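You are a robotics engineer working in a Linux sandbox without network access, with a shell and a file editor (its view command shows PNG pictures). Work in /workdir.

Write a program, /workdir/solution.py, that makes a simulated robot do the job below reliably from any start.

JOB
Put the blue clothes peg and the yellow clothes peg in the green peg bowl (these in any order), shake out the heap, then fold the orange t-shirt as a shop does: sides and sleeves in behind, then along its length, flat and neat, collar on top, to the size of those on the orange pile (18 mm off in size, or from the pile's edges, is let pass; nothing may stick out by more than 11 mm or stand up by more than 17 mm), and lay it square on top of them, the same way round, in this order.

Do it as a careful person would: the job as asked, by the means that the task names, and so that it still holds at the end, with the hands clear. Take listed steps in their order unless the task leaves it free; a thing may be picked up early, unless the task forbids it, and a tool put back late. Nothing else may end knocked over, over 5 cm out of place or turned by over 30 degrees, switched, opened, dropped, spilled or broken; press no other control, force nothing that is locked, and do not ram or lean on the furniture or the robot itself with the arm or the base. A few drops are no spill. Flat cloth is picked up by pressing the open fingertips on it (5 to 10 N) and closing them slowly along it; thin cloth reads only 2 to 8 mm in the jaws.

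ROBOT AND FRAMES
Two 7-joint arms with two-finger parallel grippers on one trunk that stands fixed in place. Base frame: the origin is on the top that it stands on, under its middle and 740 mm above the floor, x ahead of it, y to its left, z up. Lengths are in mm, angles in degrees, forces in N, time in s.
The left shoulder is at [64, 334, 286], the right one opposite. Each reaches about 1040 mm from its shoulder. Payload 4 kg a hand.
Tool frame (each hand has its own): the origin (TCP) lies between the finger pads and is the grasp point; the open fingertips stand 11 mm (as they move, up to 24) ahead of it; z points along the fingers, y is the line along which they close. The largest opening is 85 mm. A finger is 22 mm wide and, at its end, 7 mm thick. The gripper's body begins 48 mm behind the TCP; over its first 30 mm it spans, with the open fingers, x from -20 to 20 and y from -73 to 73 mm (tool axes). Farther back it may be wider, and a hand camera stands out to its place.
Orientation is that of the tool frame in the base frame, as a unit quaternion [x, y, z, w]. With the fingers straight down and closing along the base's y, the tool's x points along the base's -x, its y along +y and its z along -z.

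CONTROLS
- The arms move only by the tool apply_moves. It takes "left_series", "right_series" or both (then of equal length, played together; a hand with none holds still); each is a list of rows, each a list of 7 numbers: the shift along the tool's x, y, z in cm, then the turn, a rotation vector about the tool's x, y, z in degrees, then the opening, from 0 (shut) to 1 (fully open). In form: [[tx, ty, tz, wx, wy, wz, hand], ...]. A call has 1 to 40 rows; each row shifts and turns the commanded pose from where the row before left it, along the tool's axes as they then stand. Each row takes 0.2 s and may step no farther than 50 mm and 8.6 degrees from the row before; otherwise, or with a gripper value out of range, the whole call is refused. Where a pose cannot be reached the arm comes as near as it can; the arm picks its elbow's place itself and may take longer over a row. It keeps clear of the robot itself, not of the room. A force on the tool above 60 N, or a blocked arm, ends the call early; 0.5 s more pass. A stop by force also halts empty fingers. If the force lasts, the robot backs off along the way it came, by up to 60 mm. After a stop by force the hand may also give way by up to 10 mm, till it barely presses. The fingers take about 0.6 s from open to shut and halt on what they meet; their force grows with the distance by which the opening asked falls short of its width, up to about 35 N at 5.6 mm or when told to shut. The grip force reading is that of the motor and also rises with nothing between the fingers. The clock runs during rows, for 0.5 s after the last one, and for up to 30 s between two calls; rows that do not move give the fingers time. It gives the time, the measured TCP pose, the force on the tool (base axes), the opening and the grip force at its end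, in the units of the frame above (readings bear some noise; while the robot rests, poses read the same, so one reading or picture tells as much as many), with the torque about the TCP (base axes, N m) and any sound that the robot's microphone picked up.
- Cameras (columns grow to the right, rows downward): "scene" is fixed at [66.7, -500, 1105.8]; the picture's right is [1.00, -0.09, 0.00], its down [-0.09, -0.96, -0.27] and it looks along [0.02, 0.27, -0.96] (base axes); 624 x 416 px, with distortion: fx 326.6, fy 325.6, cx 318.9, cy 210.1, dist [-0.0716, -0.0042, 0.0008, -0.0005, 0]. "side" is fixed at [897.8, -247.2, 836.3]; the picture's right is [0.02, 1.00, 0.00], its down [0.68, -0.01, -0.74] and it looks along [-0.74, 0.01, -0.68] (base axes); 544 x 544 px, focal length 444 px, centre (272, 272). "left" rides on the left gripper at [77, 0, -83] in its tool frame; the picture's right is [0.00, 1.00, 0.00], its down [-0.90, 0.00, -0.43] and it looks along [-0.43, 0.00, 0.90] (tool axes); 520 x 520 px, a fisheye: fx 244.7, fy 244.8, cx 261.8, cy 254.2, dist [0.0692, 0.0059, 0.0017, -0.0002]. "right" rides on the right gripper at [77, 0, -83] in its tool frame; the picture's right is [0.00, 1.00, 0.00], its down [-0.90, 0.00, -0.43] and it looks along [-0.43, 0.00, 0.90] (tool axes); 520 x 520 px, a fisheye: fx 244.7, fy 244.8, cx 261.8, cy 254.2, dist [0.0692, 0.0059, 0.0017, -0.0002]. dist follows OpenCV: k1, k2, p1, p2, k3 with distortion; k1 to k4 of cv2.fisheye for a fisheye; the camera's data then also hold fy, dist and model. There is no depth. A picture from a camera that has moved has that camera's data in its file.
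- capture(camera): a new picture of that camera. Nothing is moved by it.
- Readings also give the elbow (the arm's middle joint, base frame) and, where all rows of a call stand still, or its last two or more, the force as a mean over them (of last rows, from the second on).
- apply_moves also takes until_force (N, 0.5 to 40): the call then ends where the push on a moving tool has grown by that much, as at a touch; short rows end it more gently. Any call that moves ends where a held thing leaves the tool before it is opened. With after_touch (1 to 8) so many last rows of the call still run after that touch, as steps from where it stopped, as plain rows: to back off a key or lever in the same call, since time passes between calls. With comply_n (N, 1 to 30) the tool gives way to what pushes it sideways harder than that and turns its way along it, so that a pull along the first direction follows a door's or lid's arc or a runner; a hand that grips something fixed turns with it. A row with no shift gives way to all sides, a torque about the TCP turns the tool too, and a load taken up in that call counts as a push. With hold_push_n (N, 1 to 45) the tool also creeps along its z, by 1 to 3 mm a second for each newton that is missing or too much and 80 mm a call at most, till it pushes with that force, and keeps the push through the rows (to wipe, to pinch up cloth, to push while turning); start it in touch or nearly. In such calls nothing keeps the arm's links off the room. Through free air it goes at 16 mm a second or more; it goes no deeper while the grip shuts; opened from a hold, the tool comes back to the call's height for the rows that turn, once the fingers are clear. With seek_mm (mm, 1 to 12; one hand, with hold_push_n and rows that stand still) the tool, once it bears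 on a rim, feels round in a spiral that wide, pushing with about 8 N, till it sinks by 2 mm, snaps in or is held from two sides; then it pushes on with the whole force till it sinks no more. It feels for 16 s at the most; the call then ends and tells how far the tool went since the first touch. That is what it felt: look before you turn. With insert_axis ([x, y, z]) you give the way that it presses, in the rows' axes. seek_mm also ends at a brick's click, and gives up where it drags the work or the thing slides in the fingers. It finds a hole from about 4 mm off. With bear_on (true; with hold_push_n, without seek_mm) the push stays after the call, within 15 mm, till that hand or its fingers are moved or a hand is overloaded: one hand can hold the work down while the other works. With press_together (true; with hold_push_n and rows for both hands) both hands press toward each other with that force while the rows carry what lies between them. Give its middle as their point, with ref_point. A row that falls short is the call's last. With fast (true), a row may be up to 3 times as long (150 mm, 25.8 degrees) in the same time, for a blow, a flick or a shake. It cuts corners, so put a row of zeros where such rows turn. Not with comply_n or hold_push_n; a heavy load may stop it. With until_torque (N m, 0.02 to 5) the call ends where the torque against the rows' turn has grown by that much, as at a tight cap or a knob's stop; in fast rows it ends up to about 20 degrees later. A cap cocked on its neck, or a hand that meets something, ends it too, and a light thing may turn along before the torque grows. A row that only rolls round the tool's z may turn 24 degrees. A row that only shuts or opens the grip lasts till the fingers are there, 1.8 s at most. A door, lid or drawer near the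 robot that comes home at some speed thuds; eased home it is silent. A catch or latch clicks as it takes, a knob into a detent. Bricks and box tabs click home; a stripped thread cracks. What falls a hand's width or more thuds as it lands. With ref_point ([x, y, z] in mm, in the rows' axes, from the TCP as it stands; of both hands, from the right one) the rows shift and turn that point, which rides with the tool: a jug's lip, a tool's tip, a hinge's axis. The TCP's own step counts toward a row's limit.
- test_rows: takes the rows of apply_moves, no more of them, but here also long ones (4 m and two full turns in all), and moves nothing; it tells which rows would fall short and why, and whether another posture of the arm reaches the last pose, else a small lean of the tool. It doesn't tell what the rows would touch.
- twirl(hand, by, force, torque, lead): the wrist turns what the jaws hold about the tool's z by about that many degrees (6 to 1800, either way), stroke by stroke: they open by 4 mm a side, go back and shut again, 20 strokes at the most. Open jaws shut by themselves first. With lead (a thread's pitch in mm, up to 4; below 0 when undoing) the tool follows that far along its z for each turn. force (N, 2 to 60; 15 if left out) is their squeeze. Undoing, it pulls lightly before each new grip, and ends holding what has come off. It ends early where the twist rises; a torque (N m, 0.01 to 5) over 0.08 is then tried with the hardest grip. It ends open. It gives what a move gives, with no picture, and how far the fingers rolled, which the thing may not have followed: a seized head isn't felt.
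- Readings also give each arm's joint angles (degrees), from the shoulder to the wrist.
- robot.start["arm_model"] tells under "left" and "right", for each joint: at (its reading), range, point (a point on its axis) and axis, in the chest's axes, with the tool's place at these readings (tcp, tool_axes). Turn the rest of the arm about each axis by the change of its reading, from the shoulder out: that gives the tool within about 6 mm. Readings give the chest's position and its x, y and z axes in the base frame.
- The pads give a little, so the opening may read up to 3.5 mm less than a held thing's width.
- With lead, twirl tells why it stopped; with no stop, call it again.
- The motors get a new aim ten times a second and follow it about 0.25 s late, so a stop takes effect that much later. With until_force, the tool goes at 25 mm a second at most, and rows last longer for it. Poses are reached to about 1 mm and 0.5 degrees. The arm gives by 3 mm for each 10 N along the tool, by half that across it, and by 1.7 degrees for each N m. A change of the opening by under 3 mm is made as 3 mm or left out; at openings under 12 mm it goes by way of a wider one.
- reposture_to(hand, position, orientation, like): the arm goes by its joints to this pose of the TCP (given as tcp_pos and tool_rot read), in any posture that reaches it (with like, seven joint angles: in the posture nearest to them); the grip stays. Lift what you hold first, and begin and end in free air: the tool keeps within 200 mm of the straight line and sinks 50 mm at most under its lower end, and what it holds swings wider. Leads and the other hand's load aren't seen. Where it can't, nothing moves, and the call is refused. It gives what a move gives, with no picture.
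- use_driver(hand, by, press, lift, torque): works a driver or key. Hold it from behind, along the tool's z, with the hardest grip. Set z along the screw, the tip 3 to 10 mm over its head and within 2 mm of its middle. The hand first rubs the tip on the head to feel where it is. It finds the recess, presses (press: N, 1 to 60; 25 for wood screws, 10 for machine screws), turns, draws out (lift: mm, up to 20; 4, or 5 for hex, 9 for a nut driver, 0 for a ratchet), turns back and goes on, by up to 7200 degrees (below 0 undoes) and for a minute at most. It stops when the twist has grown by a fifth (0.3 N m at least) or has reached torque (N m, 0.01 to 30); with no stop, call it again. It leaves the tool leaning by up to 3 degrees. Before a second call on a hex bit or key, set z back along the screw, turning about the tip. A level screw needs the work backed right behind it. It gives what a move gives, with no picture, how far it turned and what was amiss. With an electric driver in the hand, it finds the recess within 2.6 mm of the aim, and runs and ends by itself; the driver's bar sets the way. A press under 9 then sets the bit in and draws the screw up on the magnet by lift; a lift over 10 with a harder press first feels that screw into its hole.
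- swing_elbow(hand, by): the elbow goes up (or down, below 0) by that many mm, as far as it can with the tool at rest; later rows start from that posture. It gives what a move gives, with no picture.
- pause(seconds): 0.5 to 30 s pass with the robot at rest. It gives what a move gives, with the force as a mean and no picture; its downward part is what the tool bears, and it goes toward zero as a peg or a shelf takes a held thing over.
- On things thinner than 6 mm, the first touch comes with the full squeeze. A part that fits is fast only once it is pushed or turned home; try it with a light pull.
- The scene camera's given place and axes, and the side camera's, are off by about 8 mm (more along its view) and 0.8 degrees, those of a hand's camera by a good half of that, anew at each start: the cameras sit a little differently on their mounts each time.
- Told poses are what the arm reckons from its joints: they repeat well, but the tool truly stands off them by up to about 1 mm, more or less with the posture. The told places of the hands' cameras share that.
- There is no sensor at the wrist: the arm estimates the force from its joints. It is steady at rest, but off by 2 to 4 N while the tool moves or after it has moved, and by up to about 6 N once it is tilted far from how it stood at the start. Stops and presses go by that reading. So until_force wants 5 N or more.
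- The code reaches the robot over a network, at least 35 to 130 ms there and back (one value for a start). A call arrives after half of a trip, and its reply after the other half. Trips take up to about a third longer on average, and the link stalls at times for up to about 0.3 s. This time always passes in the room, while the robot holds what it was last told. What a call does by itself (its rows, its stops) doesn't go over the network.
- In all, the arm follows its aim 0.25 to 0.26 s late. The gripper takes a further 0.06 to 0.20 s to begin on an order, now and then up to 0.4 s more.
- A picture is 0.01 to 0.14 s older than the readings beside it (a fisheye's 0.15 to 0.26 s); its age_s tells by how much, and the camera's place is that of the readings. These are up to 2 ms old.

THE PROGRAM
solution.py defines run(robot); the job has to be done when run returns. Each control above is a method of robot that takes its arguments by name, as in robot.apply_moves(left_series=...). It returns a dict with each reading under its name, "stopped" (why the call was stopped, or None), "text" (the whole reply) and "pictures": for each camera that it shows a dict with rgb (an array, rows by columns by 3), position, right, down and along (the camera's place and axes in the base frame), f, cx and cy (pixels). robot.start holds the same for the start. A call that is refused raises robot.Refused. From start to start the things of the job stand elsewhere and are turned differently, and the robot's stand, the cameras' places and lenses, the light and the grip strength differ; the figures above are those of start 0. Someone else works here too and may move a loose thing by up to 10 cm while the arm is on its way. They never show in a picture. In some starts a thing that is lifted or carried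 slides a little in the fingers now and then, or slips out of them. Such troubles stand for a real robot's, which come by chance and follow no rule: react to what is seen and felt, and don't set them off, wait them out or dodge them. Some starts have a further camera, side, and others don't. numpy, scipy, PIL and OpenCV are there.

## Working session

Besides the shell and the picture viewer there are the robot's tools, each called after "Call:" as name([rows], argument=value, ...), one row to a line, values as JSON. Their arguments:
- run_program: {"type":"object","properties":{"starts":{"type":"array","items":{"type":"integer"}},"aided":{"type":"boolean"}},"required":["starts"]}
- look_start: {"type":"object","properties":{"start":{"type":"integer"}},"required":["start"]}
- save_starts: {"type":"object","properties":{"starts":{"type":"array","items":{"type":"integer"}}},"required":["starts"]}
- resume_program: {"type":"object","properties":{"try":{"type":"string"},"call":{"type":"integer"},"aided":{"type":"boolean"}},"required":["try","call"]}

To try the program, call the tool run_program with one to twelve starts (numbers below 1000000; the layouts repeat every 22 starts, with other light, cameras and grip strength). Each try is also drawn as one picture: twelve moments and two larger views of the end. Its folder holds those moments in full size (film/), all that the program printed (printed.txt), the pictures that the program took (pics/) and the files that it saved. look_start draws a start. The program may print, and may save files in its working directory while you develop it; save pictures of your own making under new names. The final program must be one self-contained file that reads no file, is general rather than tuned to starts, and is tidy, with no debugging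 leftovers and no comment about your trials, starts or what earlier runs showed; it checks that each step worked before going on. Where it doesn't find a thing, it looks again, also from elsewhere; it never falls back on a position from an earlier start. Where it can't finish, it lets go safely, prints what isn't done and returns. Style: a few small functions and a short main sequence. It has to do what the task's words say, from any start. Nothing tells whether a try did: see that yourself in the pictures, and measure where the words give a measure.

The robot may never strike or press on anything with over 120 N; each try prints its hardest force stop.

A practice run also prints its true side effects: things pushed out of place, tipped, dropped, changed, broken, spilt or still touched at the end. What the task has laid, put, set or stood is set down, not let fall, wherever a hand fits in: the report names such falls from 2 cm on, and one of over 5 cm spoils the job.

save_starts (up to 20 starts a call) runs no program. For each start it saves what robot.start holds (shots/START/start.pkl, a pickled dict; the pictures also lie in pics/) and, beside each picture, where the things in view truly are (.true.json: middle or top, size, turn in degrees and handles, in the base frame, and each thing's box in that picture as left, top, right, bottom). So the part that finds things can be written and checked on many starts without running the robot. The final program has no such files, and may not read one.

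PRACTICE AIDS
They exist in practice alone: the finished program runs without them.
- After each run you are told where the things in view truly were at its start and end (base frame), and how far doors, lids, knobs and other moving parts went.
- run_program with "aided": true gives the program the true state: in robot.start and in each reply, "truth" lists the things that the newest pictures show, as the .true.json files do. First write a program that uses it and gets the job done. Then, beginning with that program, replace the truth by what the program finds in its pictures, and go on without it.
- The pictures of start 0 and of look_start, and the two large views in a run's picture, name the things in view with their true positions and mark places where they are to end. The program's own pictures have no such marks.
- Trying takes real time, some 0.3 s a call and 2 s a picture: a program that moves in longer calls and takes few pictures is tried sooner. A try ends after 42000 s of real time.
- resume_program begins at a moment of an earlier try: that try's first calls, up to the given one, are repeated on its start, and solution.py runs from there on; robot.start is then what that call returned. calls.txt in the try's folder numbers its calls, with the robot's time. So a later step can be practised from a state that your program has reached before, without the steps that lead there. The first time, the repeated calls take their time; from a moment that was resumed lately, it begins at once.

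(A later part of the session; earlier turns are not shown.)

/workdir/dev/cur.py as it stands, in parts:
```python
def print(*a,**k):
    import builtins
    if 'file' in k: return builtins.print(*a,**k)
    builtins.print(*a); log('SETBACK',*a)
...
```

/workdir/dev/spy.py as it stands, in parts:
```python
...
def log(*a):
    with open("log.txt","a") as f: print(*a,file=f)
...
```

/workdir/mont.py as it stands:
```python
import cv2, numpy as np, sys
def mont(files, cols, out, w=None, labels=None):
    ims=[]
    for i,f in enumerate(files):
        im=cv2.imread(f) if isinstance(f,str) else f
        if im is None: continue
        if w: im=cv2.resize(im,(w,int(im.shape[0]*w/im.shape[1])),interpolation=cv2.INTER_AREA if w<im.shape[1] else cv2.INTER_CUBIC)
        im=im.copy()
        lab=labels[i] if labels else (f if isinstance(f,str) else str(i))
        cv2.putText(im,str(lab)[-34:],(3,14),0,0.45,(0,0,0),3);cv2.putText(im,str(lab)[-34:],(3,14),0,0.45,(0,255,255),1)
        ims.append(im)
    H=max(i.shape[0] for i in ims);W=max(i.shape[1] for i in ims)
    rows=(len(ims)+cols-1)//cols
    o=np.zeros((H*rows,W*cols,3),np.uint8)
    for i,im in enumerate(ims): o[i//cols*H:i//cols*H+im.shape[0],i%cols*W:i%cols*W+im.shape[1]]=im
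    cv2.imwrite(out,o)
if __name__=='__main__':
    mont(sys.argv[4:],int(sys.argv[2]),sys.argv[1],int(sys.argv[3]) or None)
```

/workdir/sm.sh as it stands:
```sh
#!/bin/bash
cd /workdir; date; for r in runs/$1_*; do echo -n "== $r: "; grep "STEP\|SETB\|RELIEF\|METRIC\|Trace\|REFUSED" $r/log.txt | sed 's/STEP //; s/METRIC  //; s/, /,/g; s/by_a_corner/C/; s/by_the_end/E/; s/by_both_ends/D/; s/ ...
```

Call:
run_program(starts=[37,22,24,27,29,30], aided=true)

```text
start 37: the program ran to its end; ended at 394 s after 314 calls; force stops 0; side effects: none; picture: runs/066_start37/film.png
truly, at the start (base frame, mm): blue clothes peg middle [198.0, 256.0, 20.0], turned 124.0 degrees; green peg bowl middle [115.0, 170.0, 32.0], turned 136.0 degrees; yellow clothes peg middle [240.0, 300.0, 20.0], turned 148.0 degrees; orange t-shirt middle [589.0, -372.0, 35.0], its own corners (two of the hem, then the upper outer ends) [[633.0, -306.0, 2.0], [611.0, -382.0, 2.0], [494.0, -336.0, 1.0], [681.0, -357.0, 3.0]], the middle of its top edge [497.0, -427.0, 2.0], 18% lying open; folded orange t-shirt middle [313.0, 98.0, 43.0], turned 137.0 degrees; folded orange t-shirt middle [313.0, 90.0, 22.0], turned 135.0 degrees; shirt board middle [261.0, 141.0, 6.0], turned 136.0 degrees
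truly, at the end (base frame, mm): blue clothes peg middle [123.0, 168.0, 26.0], turned -118.0 degrees; green peg bowl middle [115.0, 170.0, 32.0], turned 136.0 degrees; yellow clothes peg middle [128.0, 171.0, 41.0], turned -90.0 degrees; orange t-shirt middle [589.0, -372.0, 35.0], its own corners (two of the hem, then the upper outer ends) [[633.0, -306.0, 2.0], [611.0, -382.0, 2.0], [494.0, -336.0, 1.0], [681.0, -357.0, 3.0]], the middle of its top edge [497.0, -427.0, 2.0], 18% lying open; folded orange t-shirt middle [313.0, 98.0, 43.0], turned 137.0 degrees; folded orange t-shirt middle [313.0, 90.0, 22.0], turned 135.0 degrees; shirt board middle [261.0, 141.0, 6.0], turned 136.0 degrees
truly, parts that move: light switch rocker turns from -7 (shut) to 7 (open) degrees: 7 at the start, 7 to 7 on the way, 7 at the end
Taking the peg anew: the blue peg is not in the jaws
Taking the peg anew: the blue peg is not in sight
Taking the peg anew: the blue peg is not in sight
Taking the peg anew: the blue peg is not in sight
Taking the peg anew: the blue peg is not in sight
Taking the peg anew: the blue peg is not in sight
Taking the peg anew: the blue peg is not in sight
Taking the peg anew: the blue peg is not in sight
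Taking the peg anew: the blue peg is not in sight
Taking the peg anew: the blue peg is not in sight
Not done: the pegs are not in the bowl and the shirt is not folded neatly on the pile (a peg does not get into the bowl).

start 22: the program ran to its end; ended at 1085 s after 557 calls; force stops 0; side effects: pile board was pushed out of place; picture: runs/066_start22/film.png
truly, at the start (base frame, mm): blue clothes peg middle [331.0, 47.0, 20.0], turned 81.0 degrees; green peg bowl middle [211.0, 41.0, 32.0], turned 93.0 degrees; yellow clothes peg middle [391.0, 51.0, 20.0], turned 105.0 degrees; orange t-shirt middle [16.0, -687.0, 35.0], its own corners (two of the hem, then the upper outer ends) [[95.0, -693.0, 2.0], [18.0, -711.0, 2.0], [0.0, -587.0, 1.0], [75.0, -760.0, 3.0]], the middle of its top edge [-77.0, -634.0, 2.0], 18% lying open; folded orange t-shirt middle [307.0, -146.0, 43.0], turned 94.0 degrees; folded orange t-shirt middle [302.0, -153.0, 22.0], turned 92.0 degrees; shirt board middle [298.0, -80.0, 6.0], turned 93.0 degrees
truly, at the end (base frame, mm): blue clothes peg middle [236.0, 499.0, 27.0], turned 88.0 degrees; green peg bowl middle [247.0, 499.0, 32.0], turned 90.0 degrees; yellow clothes peg middle [259.0, 499.0, 28.0], turned 91.0 degrees; orange t-shirt middle [344.0, -72.0, 2.0], its own corners (two of the hem, then the upper outer ends) [[171.0, 172.0, 2.0], [513.0, 179.0, 6.0], [497.0, -197.0, 5.0], [177.0, -187.0, 6.0]], the middle of its top edge [348.0, -289.0, 2.0], 91% lying open; folded orange t-shirt middle [334.0, 307.0, 43.0], turned 91.0 degrees; folded orange t-shirt middle [329.0, 301.0, 22.0], turned 89.0 degrees
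Taking the shirt anew: a place is out of reach
Taking the shirt anew: the shirt is not in the jaws
Not done: the shirt is not folded neatly on the pile (the bowl is not in sight).

start 24: the program ran to its end; ended at 1595 s after 813 calls; force stops 0; side effects: none; picture: runs/066_start24/film.png
truly, at the start (base frame, mm): blue clothes peg middle [363.0, 19.0, 20.0], turned 83.0 degrees; green peg bowl middle [260.0, 7.0, 32.0], turned -84.0 degrees; yellow clothes peg middle [423.0, 24.0, 20.0], turned 107.0 degrees; orange t-shirt middle [141.0, -650.0, 35.0], its own corners (two of the hem, then the upper outer ends) [[221.0, -653.0, 2.0], [144.0, -674.0, 2.0], [121.0, -551.0, 1.0], [203.0, -721.0, 3.0]], the middle of its top edge [46.0, -601.0, 2.0], 18% lying open; folded orange t-shirt middle [344.0, -175.0, 43.0], turned 96.0 degrees; shirt board middle [333.0, -109.0, 6.0], turned 95.0 degrees; folded orange t-shirt middle [339.0, -182.0, 22.0], turned 93.0 degrees
truly, at the end (base frame, mm): blue clothes peg middle [248.0, -4.0, 28.0], turned 93.0 degrees; green peg bowl middle [260.0, -4.0, 32.0], turned -84.0 degrees; yellow clothes peg middle [272.0, -2.0, 28.0], turned 98.0 degrees; orange t-shirt middle [357.0, -177.0, 64.0], its own corners (two of the hem, then the upper outer ends) [[244.0, -253.0, 67.0], [229.0, -107.0, 64.0], [302.0, -202.0, 62.0], [307.0, -179.0, 59.0]], the middle of its top edge [241.0, -170.0, 62.0], 29% lying open; folded orange t-shirt middle [348.0, -186.0, 43.0], turned 96.0 degrees; folded orange t-shirt middle [343.0, -193.0, 22.0], turned 94.0 degrees; shirt board middle [336.0, -119.0, 6.0], turned 96.0 degrees
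Folding anew: forced
Folding anew: the shirt does not lie neatly on the pile
Folding anew: the shirt does not lie folded on the pile

start 27: the program ran to its end; ended at 45 s after 27 calls; force stops 0; side effects: none; picture: runs/066_start27/film.png
truly, at the start (base frame, mm): blue clothes peg middle [330.0, -58.0, 20.0], turned 93.0 degrees; green peg bowl middle [218.0, -47.0, 32.0], turned 88.0 degrees; yellow clothes peg middle [398.0, -53.0, 20.0], turned 100.0 degrees; orange t-shirt middle [47.0, -755.0, 35.0], its own corners (two of the hem, then the upper outer ends) [[121.0, -786.0, 2.0], [42.0, -778.0, 2.0], [64.0, -655.0, 1.0], [81.0, -843.0, 3.0]], the middle of its top edge [-24.0, -676.0, 2.0], 18% lying open; folded orange t-shirt middle [297.0, -242.0, 43.0], turned 89.0 degrees; shirt board middle [294.0, -175.0, 6.0], turned 88.0 degrees; folded orange t-shirt middle [291.0, -248.0, 22.0], turned 87.0 degrees
truly, at the end (base frame, mm): blue clothes peg middle [330.0, -58.0, 20.0], turned 93.0 degrees; green peg bowl middle [218.0, -47.0, 32.0], turned 88.0 degrees; yellow clothes peg middle [398.0, -53.0, 20.0], turned 100.0 degrees; orange t-shirt middle [47.0, -755.0, 35.0], its own corners (two of the hem, then the upper outer ends) [[121.0, -786.0, 2.0], [42.0, -778.0, 2.0], [64.0, -655.0, 1.0], [81.0, -843.0, 3.0]], the middle of its top edge [-24.0, -676.0, 2.0], 18% lying open; folded orange t-shirt middle [297.0, -242.0, 43.0], turned 89.0 degrees; folded orange t-shirt middle [291.0, -248.0, 22.0], turned 87.0 degrees; shirt board middle [294.0, -175.0, 6.0], turned 88.0 degrees
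Not done: the pegs are not in the bowl and the shirt is not folded neatly on the pile (the pile is not in sight).

start 29: the program ran to its end; ended at 916 s after 502 calls; force stops 0; side effects: none; picture: runs/066_start29/film.png
truly, at the start (base frame, mm): blue clothes peg middle [318.0, 110.0, 20.0], turned 79.0 degrees; green peg bowl middle [223.0, 112.0, 32.0], turned -86.0 degrees; yellow clothes peg middle [390.0, 124.0, 20.0], turned 124.0 degrees; orange t-shirt middle [20.0, -582.0, 35.0], its own corners (two of the hem, then the upper outer ends) [[98.0, -599.0, 2.0], [19.0, -606.0, 2.0], [19.0, -481.0, 1.0], [68.0, -663.0, 3.0]], the middle of its top edge [-64.0, -517.0, 2.0], 18% lying open; folded orange t-shirt middle [286.0, -82.0, 43.0], turned 92.0 degrees; folded orange t-shirt middle [280.0, -89.0, 22.0], turned 89.0 degrees; shirt board middle [280.0, -15.0, 6.0], turned 91.0 degrees
truly, at the end (base frame, mm): blue clothes peg middle [210.0, 111.0, 28.0], turned 93.0 degrees; green peg bowl middle [221.0, 111.0, 32.0], turned -86.0 degrees; yellow clothes peg middle [231.0, 112.0, 27.0], turned 94.0 degrees; orange t-shirt middle [298.0, -76.0, 66.0], its own corners (two of the hem, then the upper outer ends) [[173.0, -135.0, 63.0], [176.0, -6.0, 66.0], [251.0, -68.0, 77.0], [255.0, -70.0, 67.0]], the middle of its top edge [182.0, -79.0, 67.0], 28% lying open; folded orange t-shirt middle [286.0, -83.0, 43.0], turned 92.0 degrees; folded orange t-shirt middle [280.0, -89.0, 22.0], turned 89.0 degrees; shirt board middle [280.0, -16.0, 6.0], turned 91.0 degrees
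Folding anew: forced

start 30: the program ran to its end; ended at 969 s after 525 calls; force stops 0; side effects: none; picture: runs/066_start30/film.png
truly, at the start (base frame, mm): blue clothes peg middle [328.0, 59.0, 20.0], turned 84.0 degrees; green peg bowl middle [209.0, 46.0, 32.0], turned 96.0 degrees; yellow clothes peg middle [388.0, 65.0, 20.0], turned 108.0 degrees; orange t-shirt middle [159.0, -632.0, 35.0], its own corners (two of the hem, then the upper outer ends) [[237.0, -616.0, 2.0], [168.0, -654.0, 2.0], [116.0, -540.0, 1.0], [235.0, -686.0, 3.0]], the middle of its top edge [55.0, -606.0, 2.0], 18% lying open; folded orange t-shirt middle [313.0, -136.0, 43.0], turned 97.0 degrees; folded orange t-shirt middle [308.0, -143.0, 22.0], turned 94.0 degrees; shirt board middle [301.0, -70.0, 6.0], turned 96.0 degrees
truly, at the end (base frame, mm): blue clothes peg middle [201.0, 38.0, 28.0], turned 93.0 degrees; green peg bowl middle [214.0, 39.0, 32.0], turned 97.0 degrees; yellow clothes peg middle [222.0, 39.0, 27.0], turned 95.0 degrees; orange t-shirt middle [326.0, -137.0, 65.0], its own corners (two of the hem, then the upper outer ends) [[234.0, -227.0, 74.0], [199.0, -60.0, 66.0], [280.0, -155.0, 64.0], [271.0, -132.0, 58.0]], the middle of its top edge [211.0, -141.0, 60.0], 30% lying open; folded orange t-shirt middle [321.0, -144.0, 43.0], turned 97.0 degrees; folded orange t-shirt middle [316.0, -151.0, 22.0], turned 94.0 degrees; shirt board middle [309.0, -78.0, 6.0], turned 96.0 degrees
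Folding anew: forced
```

```bash
cd /workdir && ./sm.sh 066
```

```text
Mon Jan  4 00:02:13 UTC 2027
== runs/066_start22: peg peg pb pb C E E D S SETBACK Taking the shirt anew: a place is out of reach C E D S H H SETBACK Taking the shirt anew: the shirt is not in the jaws C D S C D S C E D S H SETBACK Not done: the shirt is not folded neatly on the pile (the bowl is not in sight). 
== runs/066_start24: peg peg pb pb C D S H tuck tuck lay  RELIEF 1099 [49,68,77,83,86,88] [442,397,88] fold [[110,-96],[115,99]] w 195 loose [[-117,-94],[-107,116]] w 210 hem [[-122,-56],[-114,85]] neck [-111,6] top 88.0 SETBACK Folding anew: forced clear_pile RELIEF 709 [47,68,76,83,108,112] [259,228,112] fold [[110,-96],[115,99]] w 195 loose [[-117,-94],[-107,116]] w 210 hem [[-122,-56],[-114,85]] neck [-111,6] top 88.0 C D H H tuck tuck lay  RELIEF 1068 [47,74,78,90,113,117] [455,259,117] fold [[110,-107],[122,95]] w 202 loose [[-98,-109],[-115,107]] w 216 hem [[-100,-99],[-115,84]] neck [-114,35] top 100.0 pat RELIEF 1067 [68,72,78,90,93,102] [329,233,102] fold [[110,-107],[123,94]] w 201 loose [[-98,-109],[-115,107]] w 216 hem [[-100,-99],[-115,84]] neck [-114,35] top 101.0 pat RELIEF 1123 [68,72,78,86,92,110] [329,210,110] fold [[108,-108],[122,94]] w 202 loose [[-99,-110],[-116,107]] w 217 hem [[-100,-100],[-116,84]] neck [-115,35] top 98.0 SETBACK Folding anew: the shirt does not lie neatly on the pile clear_pile RELIEF 709 [68,71,78,86,102,102] [259,355,102] fold [[108,-108],[122,94]] w 202 loose [[-99,-110],[-116,107]] w 217 hem [[-100,-100],[-116,84]] neck [-115,35] top 98.0 C D H tuck tuck lay  SETBACK Folding anew: the shirt does not lie folded on the pile clear_pile RELIEF 719 [69,71,75,83,89,89] [373,227,89] fold [[106,-91],[126,92]] w 183 loose [[-84,-134],[-84,124]] w 258 hem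 [[-108,-89],[-109,50]] neck [-112,16] top 91.0 C E E D S H tuck tuck lay  RELIEF 1146 [61,70,76,81,90,99] [363,217,99] fold [[107,-103],[129,96]] w 199 loose [[-109,-105],[-100,123]] w 228 hem [[-111,-56],[-108,91]] neck [-105,27] top 90.0 pat RELIEF 1122 [61,70,76,81,87,88] [411,407,88] fold [[111,-98],[129,96]] w 194 loose [[-108,-106],[-100,123]] w 229 hem [[-111,-56],[-108,91]] neck [-104,26] top 87.0 pb pb 
== runs/066_start27: SETBACK Not done: the pegs are not in the bowl and the shirt is not folded neatly on the pile (the pile is not in sight). 
== runs/066_start29: peg peg pb pb C D S H tuck tuck lay  RELIEF 1053 [62,71,79,85,89,91] [414,222,91] fold [[117,-91],[121,90]] w 181 loose [[-110,-110],[-107,115]] w 225 hem [[-116,-71],[-115,80]] neck [-111,8] top 89.0 SETBACK Folding anew: forced clear_pile RELIEF 711 [64,71,77,82,83,86] [410,230,86] fold [[117,-91],[121,90]] w 181 loose [[-110,-110],[-107,115]] w 225 hem [[-116,-71],[-115,80]] neck [-111,8] top 89.0 C E E D S H tuck tuck lay  RELIEF 1073 [69,73,77,86,94,95] [269,401,95] fold [[114,-102],[120,98]] w 200 loose [[-110,-100],[-105,111]] w 211 hem [[-115,-49],[-108,79]] neck [-104,5] top 93.0 pat RELIEF 1037 [67,73,77,85,91,94] [401,396,94] fold [[114,-101],[120,100]] w 201 loose [[-110,-99],[-100,111]] w 210 hem [[-115,-48],[-108,79]] neck [-105,6] top 88.0 pat RELIEF 1035 [52,73,77,85,88,88] [365,221,88] fold [[114,-101],[122,101]] w 202 loose [[-110,-99],[-101,110]] w 209 hem [[-114,-48],[-107,81]] neck [-103,7] top 88.0 pb pb 
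== runs/066_start30: peg peg pb pb C D S H tuck tuck lay  RELIEF 1103 [66,75,78,84,93,112] [233,391,112] fold [[112,-97],[122,91]] w 188 loose [[-116,-104],[-106,109]] w 213 hem [[-121,-65],[-107,56]] neck [-114,11] top 98.0 pat RELIEF 1138 [64,73,78,81,85,96] [389,217,96] fold [[112,-97],[122,91]] w 188 loose [[-117,-104],[-105,111]] w 215 hem [[-121,-65],[-107,56]] neck [-114,11] top 87.0 SETBACK Folding anew: forced clear_pile RELIEF 709 [64,75,79,81,84,84] [310,267,84] fold [[112,-97],[122,91]] w 188 loose [[-117,-104],[-105,111]] w 215 hem [[-121,-65],[-107,56]] neck [-114,11] top 87.0 C E E D S H H tuck tuck lay  RELIEF 1143 [62,68,75,86,96,98] [231,223,98] fold [[110,-94],[121,101]] w 195 loose [[-96,-102],[-106,120]] w 222 hem [[-97,-68],[-111,97]] neck [-109,14] top 96.0 pat RELIEF 1133 [62,68,75,86,90,90] [393,219,90] fold [[109,-94],[121,101]] w 195 loose [[-97,-101],[-106,120]] w 221 hem [[-97,-71],[-111,97]] neck [-109,15] top 90.0 pat RELIEF 1137 [62,68,75,84,86,87] [430,218,87] fold [[109,-96],[121,101]] w 197 loose [[-97,-101],[-106,120]] w 221 hem [[-96,-73],[-111,97]] neck [-109,15] top 87.0 pb pb 
== runs/066_start37: peg SETBACK Taking the peg anew: the blue peg is not in the jaws peg 46 reposture_to REFUSED it found no way there; nothing moved peg SETBACK Taking the peg anew: the blue peg is not in sight SETBACK Taking the peg anew: the blue peg is not in sight SETBACK Taking the peg anew: the blue peg is not in sight SETBACK Taking the peg anew: the blue peg is not in sight SETBACK Taking the peg anew: the blue peg is not in sight SETBACK Taking the peg anew: the blue peg is not in sight SETBACK Taking the peg anew: the blue peg is not in sight SETBACK Taking the peg anew: the blue peg is not in sight SETBACK Taking the peg anew: the blue peg is not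 in sight SETBACK Not done: the pegs are not in the bowl and the shirt is not folded neatly on the pile (a peg does not get into the bowl). 
```

View /workdir/pics/t.png

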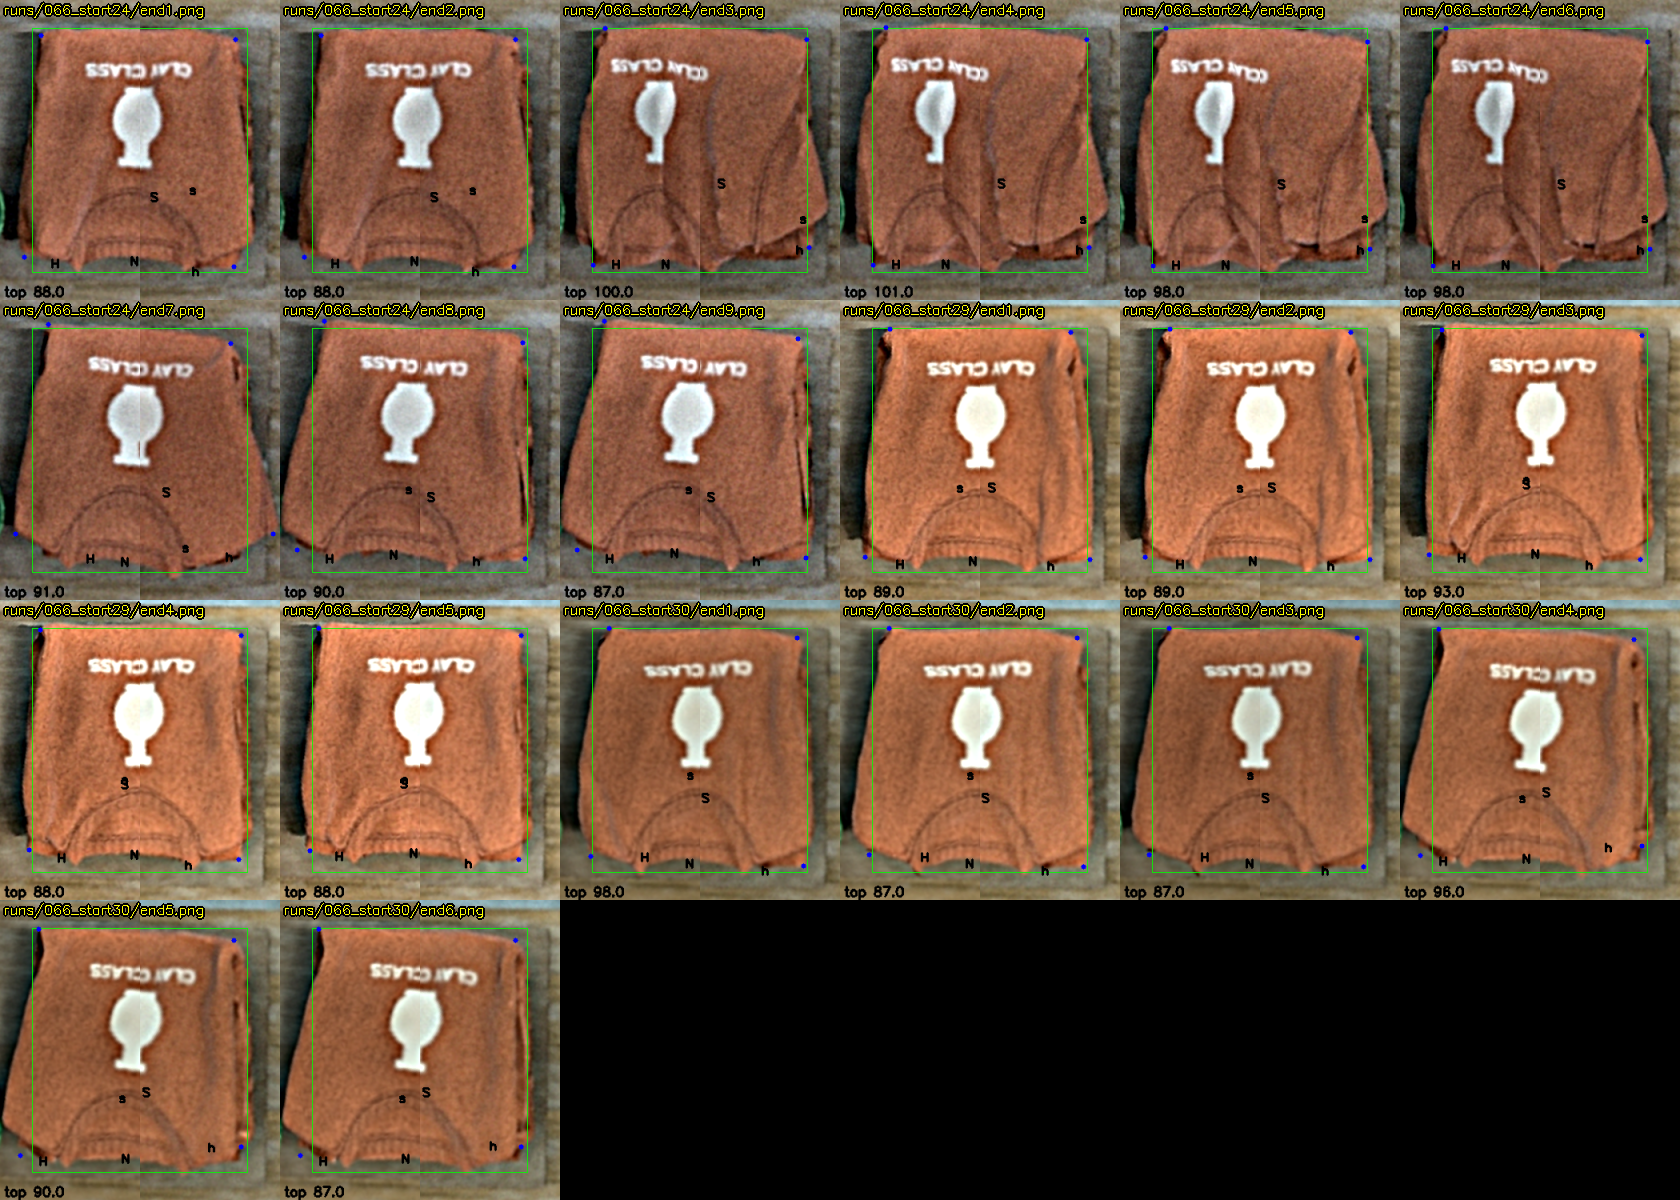

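```bash
cd /workdir; cat > sl.py <<'EOF'
import sys,re,glob,json,numpy as np
for r in sorted(sum([glob.glob(f'/workdir/runs/{a}*') for a in sys.argv[1:]],[])):
    L=open(r+'/log.txt').read().split('\n')
    def T(l):
        m=re.match(r'\s+T (\S+) neck (\S+) open \S+ top (\S+) C(\S+)',l); return [np.array(json.loads(g)) for g in m.groups()]
    for i,l in enumerate(L):
        if l=='STEP lay_on_pile':
            sh=[x for x in L[:i] if x.startswith('SHIRT')]; t0=T([x for x in L[:i] if ' T [' in x][-1])
            k=[j for j in range(i) if L[j]=='STEP tuck'][-2]; tf=T([x for x in L[:k] if ' T [' in x][-1])
            j=next(j for j in range(i+1,len(L)) if L[j].startswith('STEP')); seg=L[i:j]; t1=T([x for x in seg if ' T [' in x][-1])
            o=[re.findall(r' o(\d\.\d) ',x) for x in seg]; o=[x for x in o if len(x)==2]
            c=t0[3]; c=c[np.argsort(c[:,1])]
            print(r[-7:],'flat',tf[0][2:,0]-tf[1][0],tf[0][2:,2],'strip',sh[-1].split('] ')[1].split('[')[1],'sh',np.sort(c[:2,0])-t0[1][0],'hemw',np.ptp(c[2:,0]),'tips2,1',(t0[0][2:,0]-t0[1][0])*[1,-1],'z',t0[0][2:,2],'top',t0[2],'->',(t1[0][2:,1]-t1[1][1])*[-1,1],'/'.join(o[0]),'/'.join(o[-1]))
EOF
python3 sl.py 052 061 066; python3 mont.py pics/t.png 5 340 runs/066_start22/v*.png
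```

```text
start10 flat [-262  181] [13 16] strip 490, 200 sh [-92 106] hemw 193 tips2,1 [42 48] z [5 2] top 24.0 -> [40 -6] 6.9/6.3 4.8/4.8
start12 flat [-224  159] [3 1] strip 494, 200 sh [-102   99] hemw 204 tips2,1 [45 13] z [ 5 14] top 24.0 -> [27 -5] 5.9/5.9 5.3/4.0
start16 flat [-154  186] [1 2] strip 491, 202 sh [-90 109] hemw 204 tips2,1 [66 34] z [8 1] top 23.0 -> [ 40 -10] 6.7/6.4 6.4/5.1
start17 flat [-197  162] [3 4] strip 490, 202 sh [-98  91] hemw 206 tips2,1 [34 12] z [ 7 17] top 26.0 -> [  2 -23] 5.6/6.8 4.8/6.0
start13 flat [-156  166] [1 1] strip 492, 210 sh [-90 107] hemw 203 tips2,1 [ 46 -19] z [ 5 10] top 25.0 -> [8 5] 7.0/6.7 6.7/5.1
start14 flat [-210  120] [   1 -147] strip 490, 206 sh [-108   80] hemw 204 tips2,1 [ 8 44] z [5 1] top 26.0 -> [20  5] 6.8/6.0 5.2/4.7
start18 flat [-175  163] [1 1] strip 493, 208 sh [-107  101] hemw 208 tips2,1 [39 51] z [5 1] top 22.0 -> [  0 -24] 6.0/3.6 6.0/3.6
start20 flat [-173  170] [7 1] strip 490, 203 sh [-109   92] hemw 206 tips2,1 [33 55] z [11  2] top 21.0 -> [-2  0] 7.6/5.6 6.4/3.6
start23 flat [-158  174] [ 1 -3] strip 493, 200 sh [-104   95] hemw 201 tips2,1 [54 56] z [5 2] top 20.0 -> [ 29 -12] 7.3/5.9 5.9/5.0
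start24 flat [-174  152] [1 2] strip 490, 208 sh [-91  91] hemw 212 tips2,1 [ 37 -75] z [10 16] top 25.0 -> [ 19 -58] 7.9/8.4 6.4/6.4
start24 flat [-161  149] [1 8] strip 481, 214 sh [-73  94] hemw 213 tips2,1 [ 49 -55] z [14  1] top 50.0 -> [  55 -138] 5.5/6.8 4.4/5.9
start24 flat [-202  147] [2 1] strip 484, 204 sh [-111   79] hemw 205 tips2,1 [37 27] z [ 5 13] top 26.0 -> [ 41 -62] 6.4/4.4 5.9/3.5
start24 flat [-159  181] [1 1] strip 489, 206 sh [-91 104] hemw 217 tips2,1 [59 23] z [4 8] top 23.0 -> [ 37 -15] 6.4/8.8 5.9/7.7
start29 flat [-158  173] [8 3] strip 491, 202 sh [-89  89] hemw 217 tips2,1 [51 -3] z [12 15] top 25.0 -> [18 13] 6.4/6.4 6.0/4.8
start29 flat [-193  158] [   7 -110] strip 489, 207 sh [-93  85] hemw 218 tips2,1 [40 -3] z [ 9 14] top 24.0 -> [-10  10] 6.9/6.0 6.9/5.2
start30 flat [-176  171] [7 3] strip 492, 201 sh [-89  89] hemw 207 tips2,1 [ 45 -21] z [10 14] top 25.0 -> [15  0] 6.0/6.4 4.8/5.2
start30 flat [-264  189] [  8 -87] strip 484, 208 sh [-94  91] hemw 210 tips2,1 [45 -3] z [ 6 14] top 34.0 -> [19  4] 6.8/4.4 6.0/4.4
```

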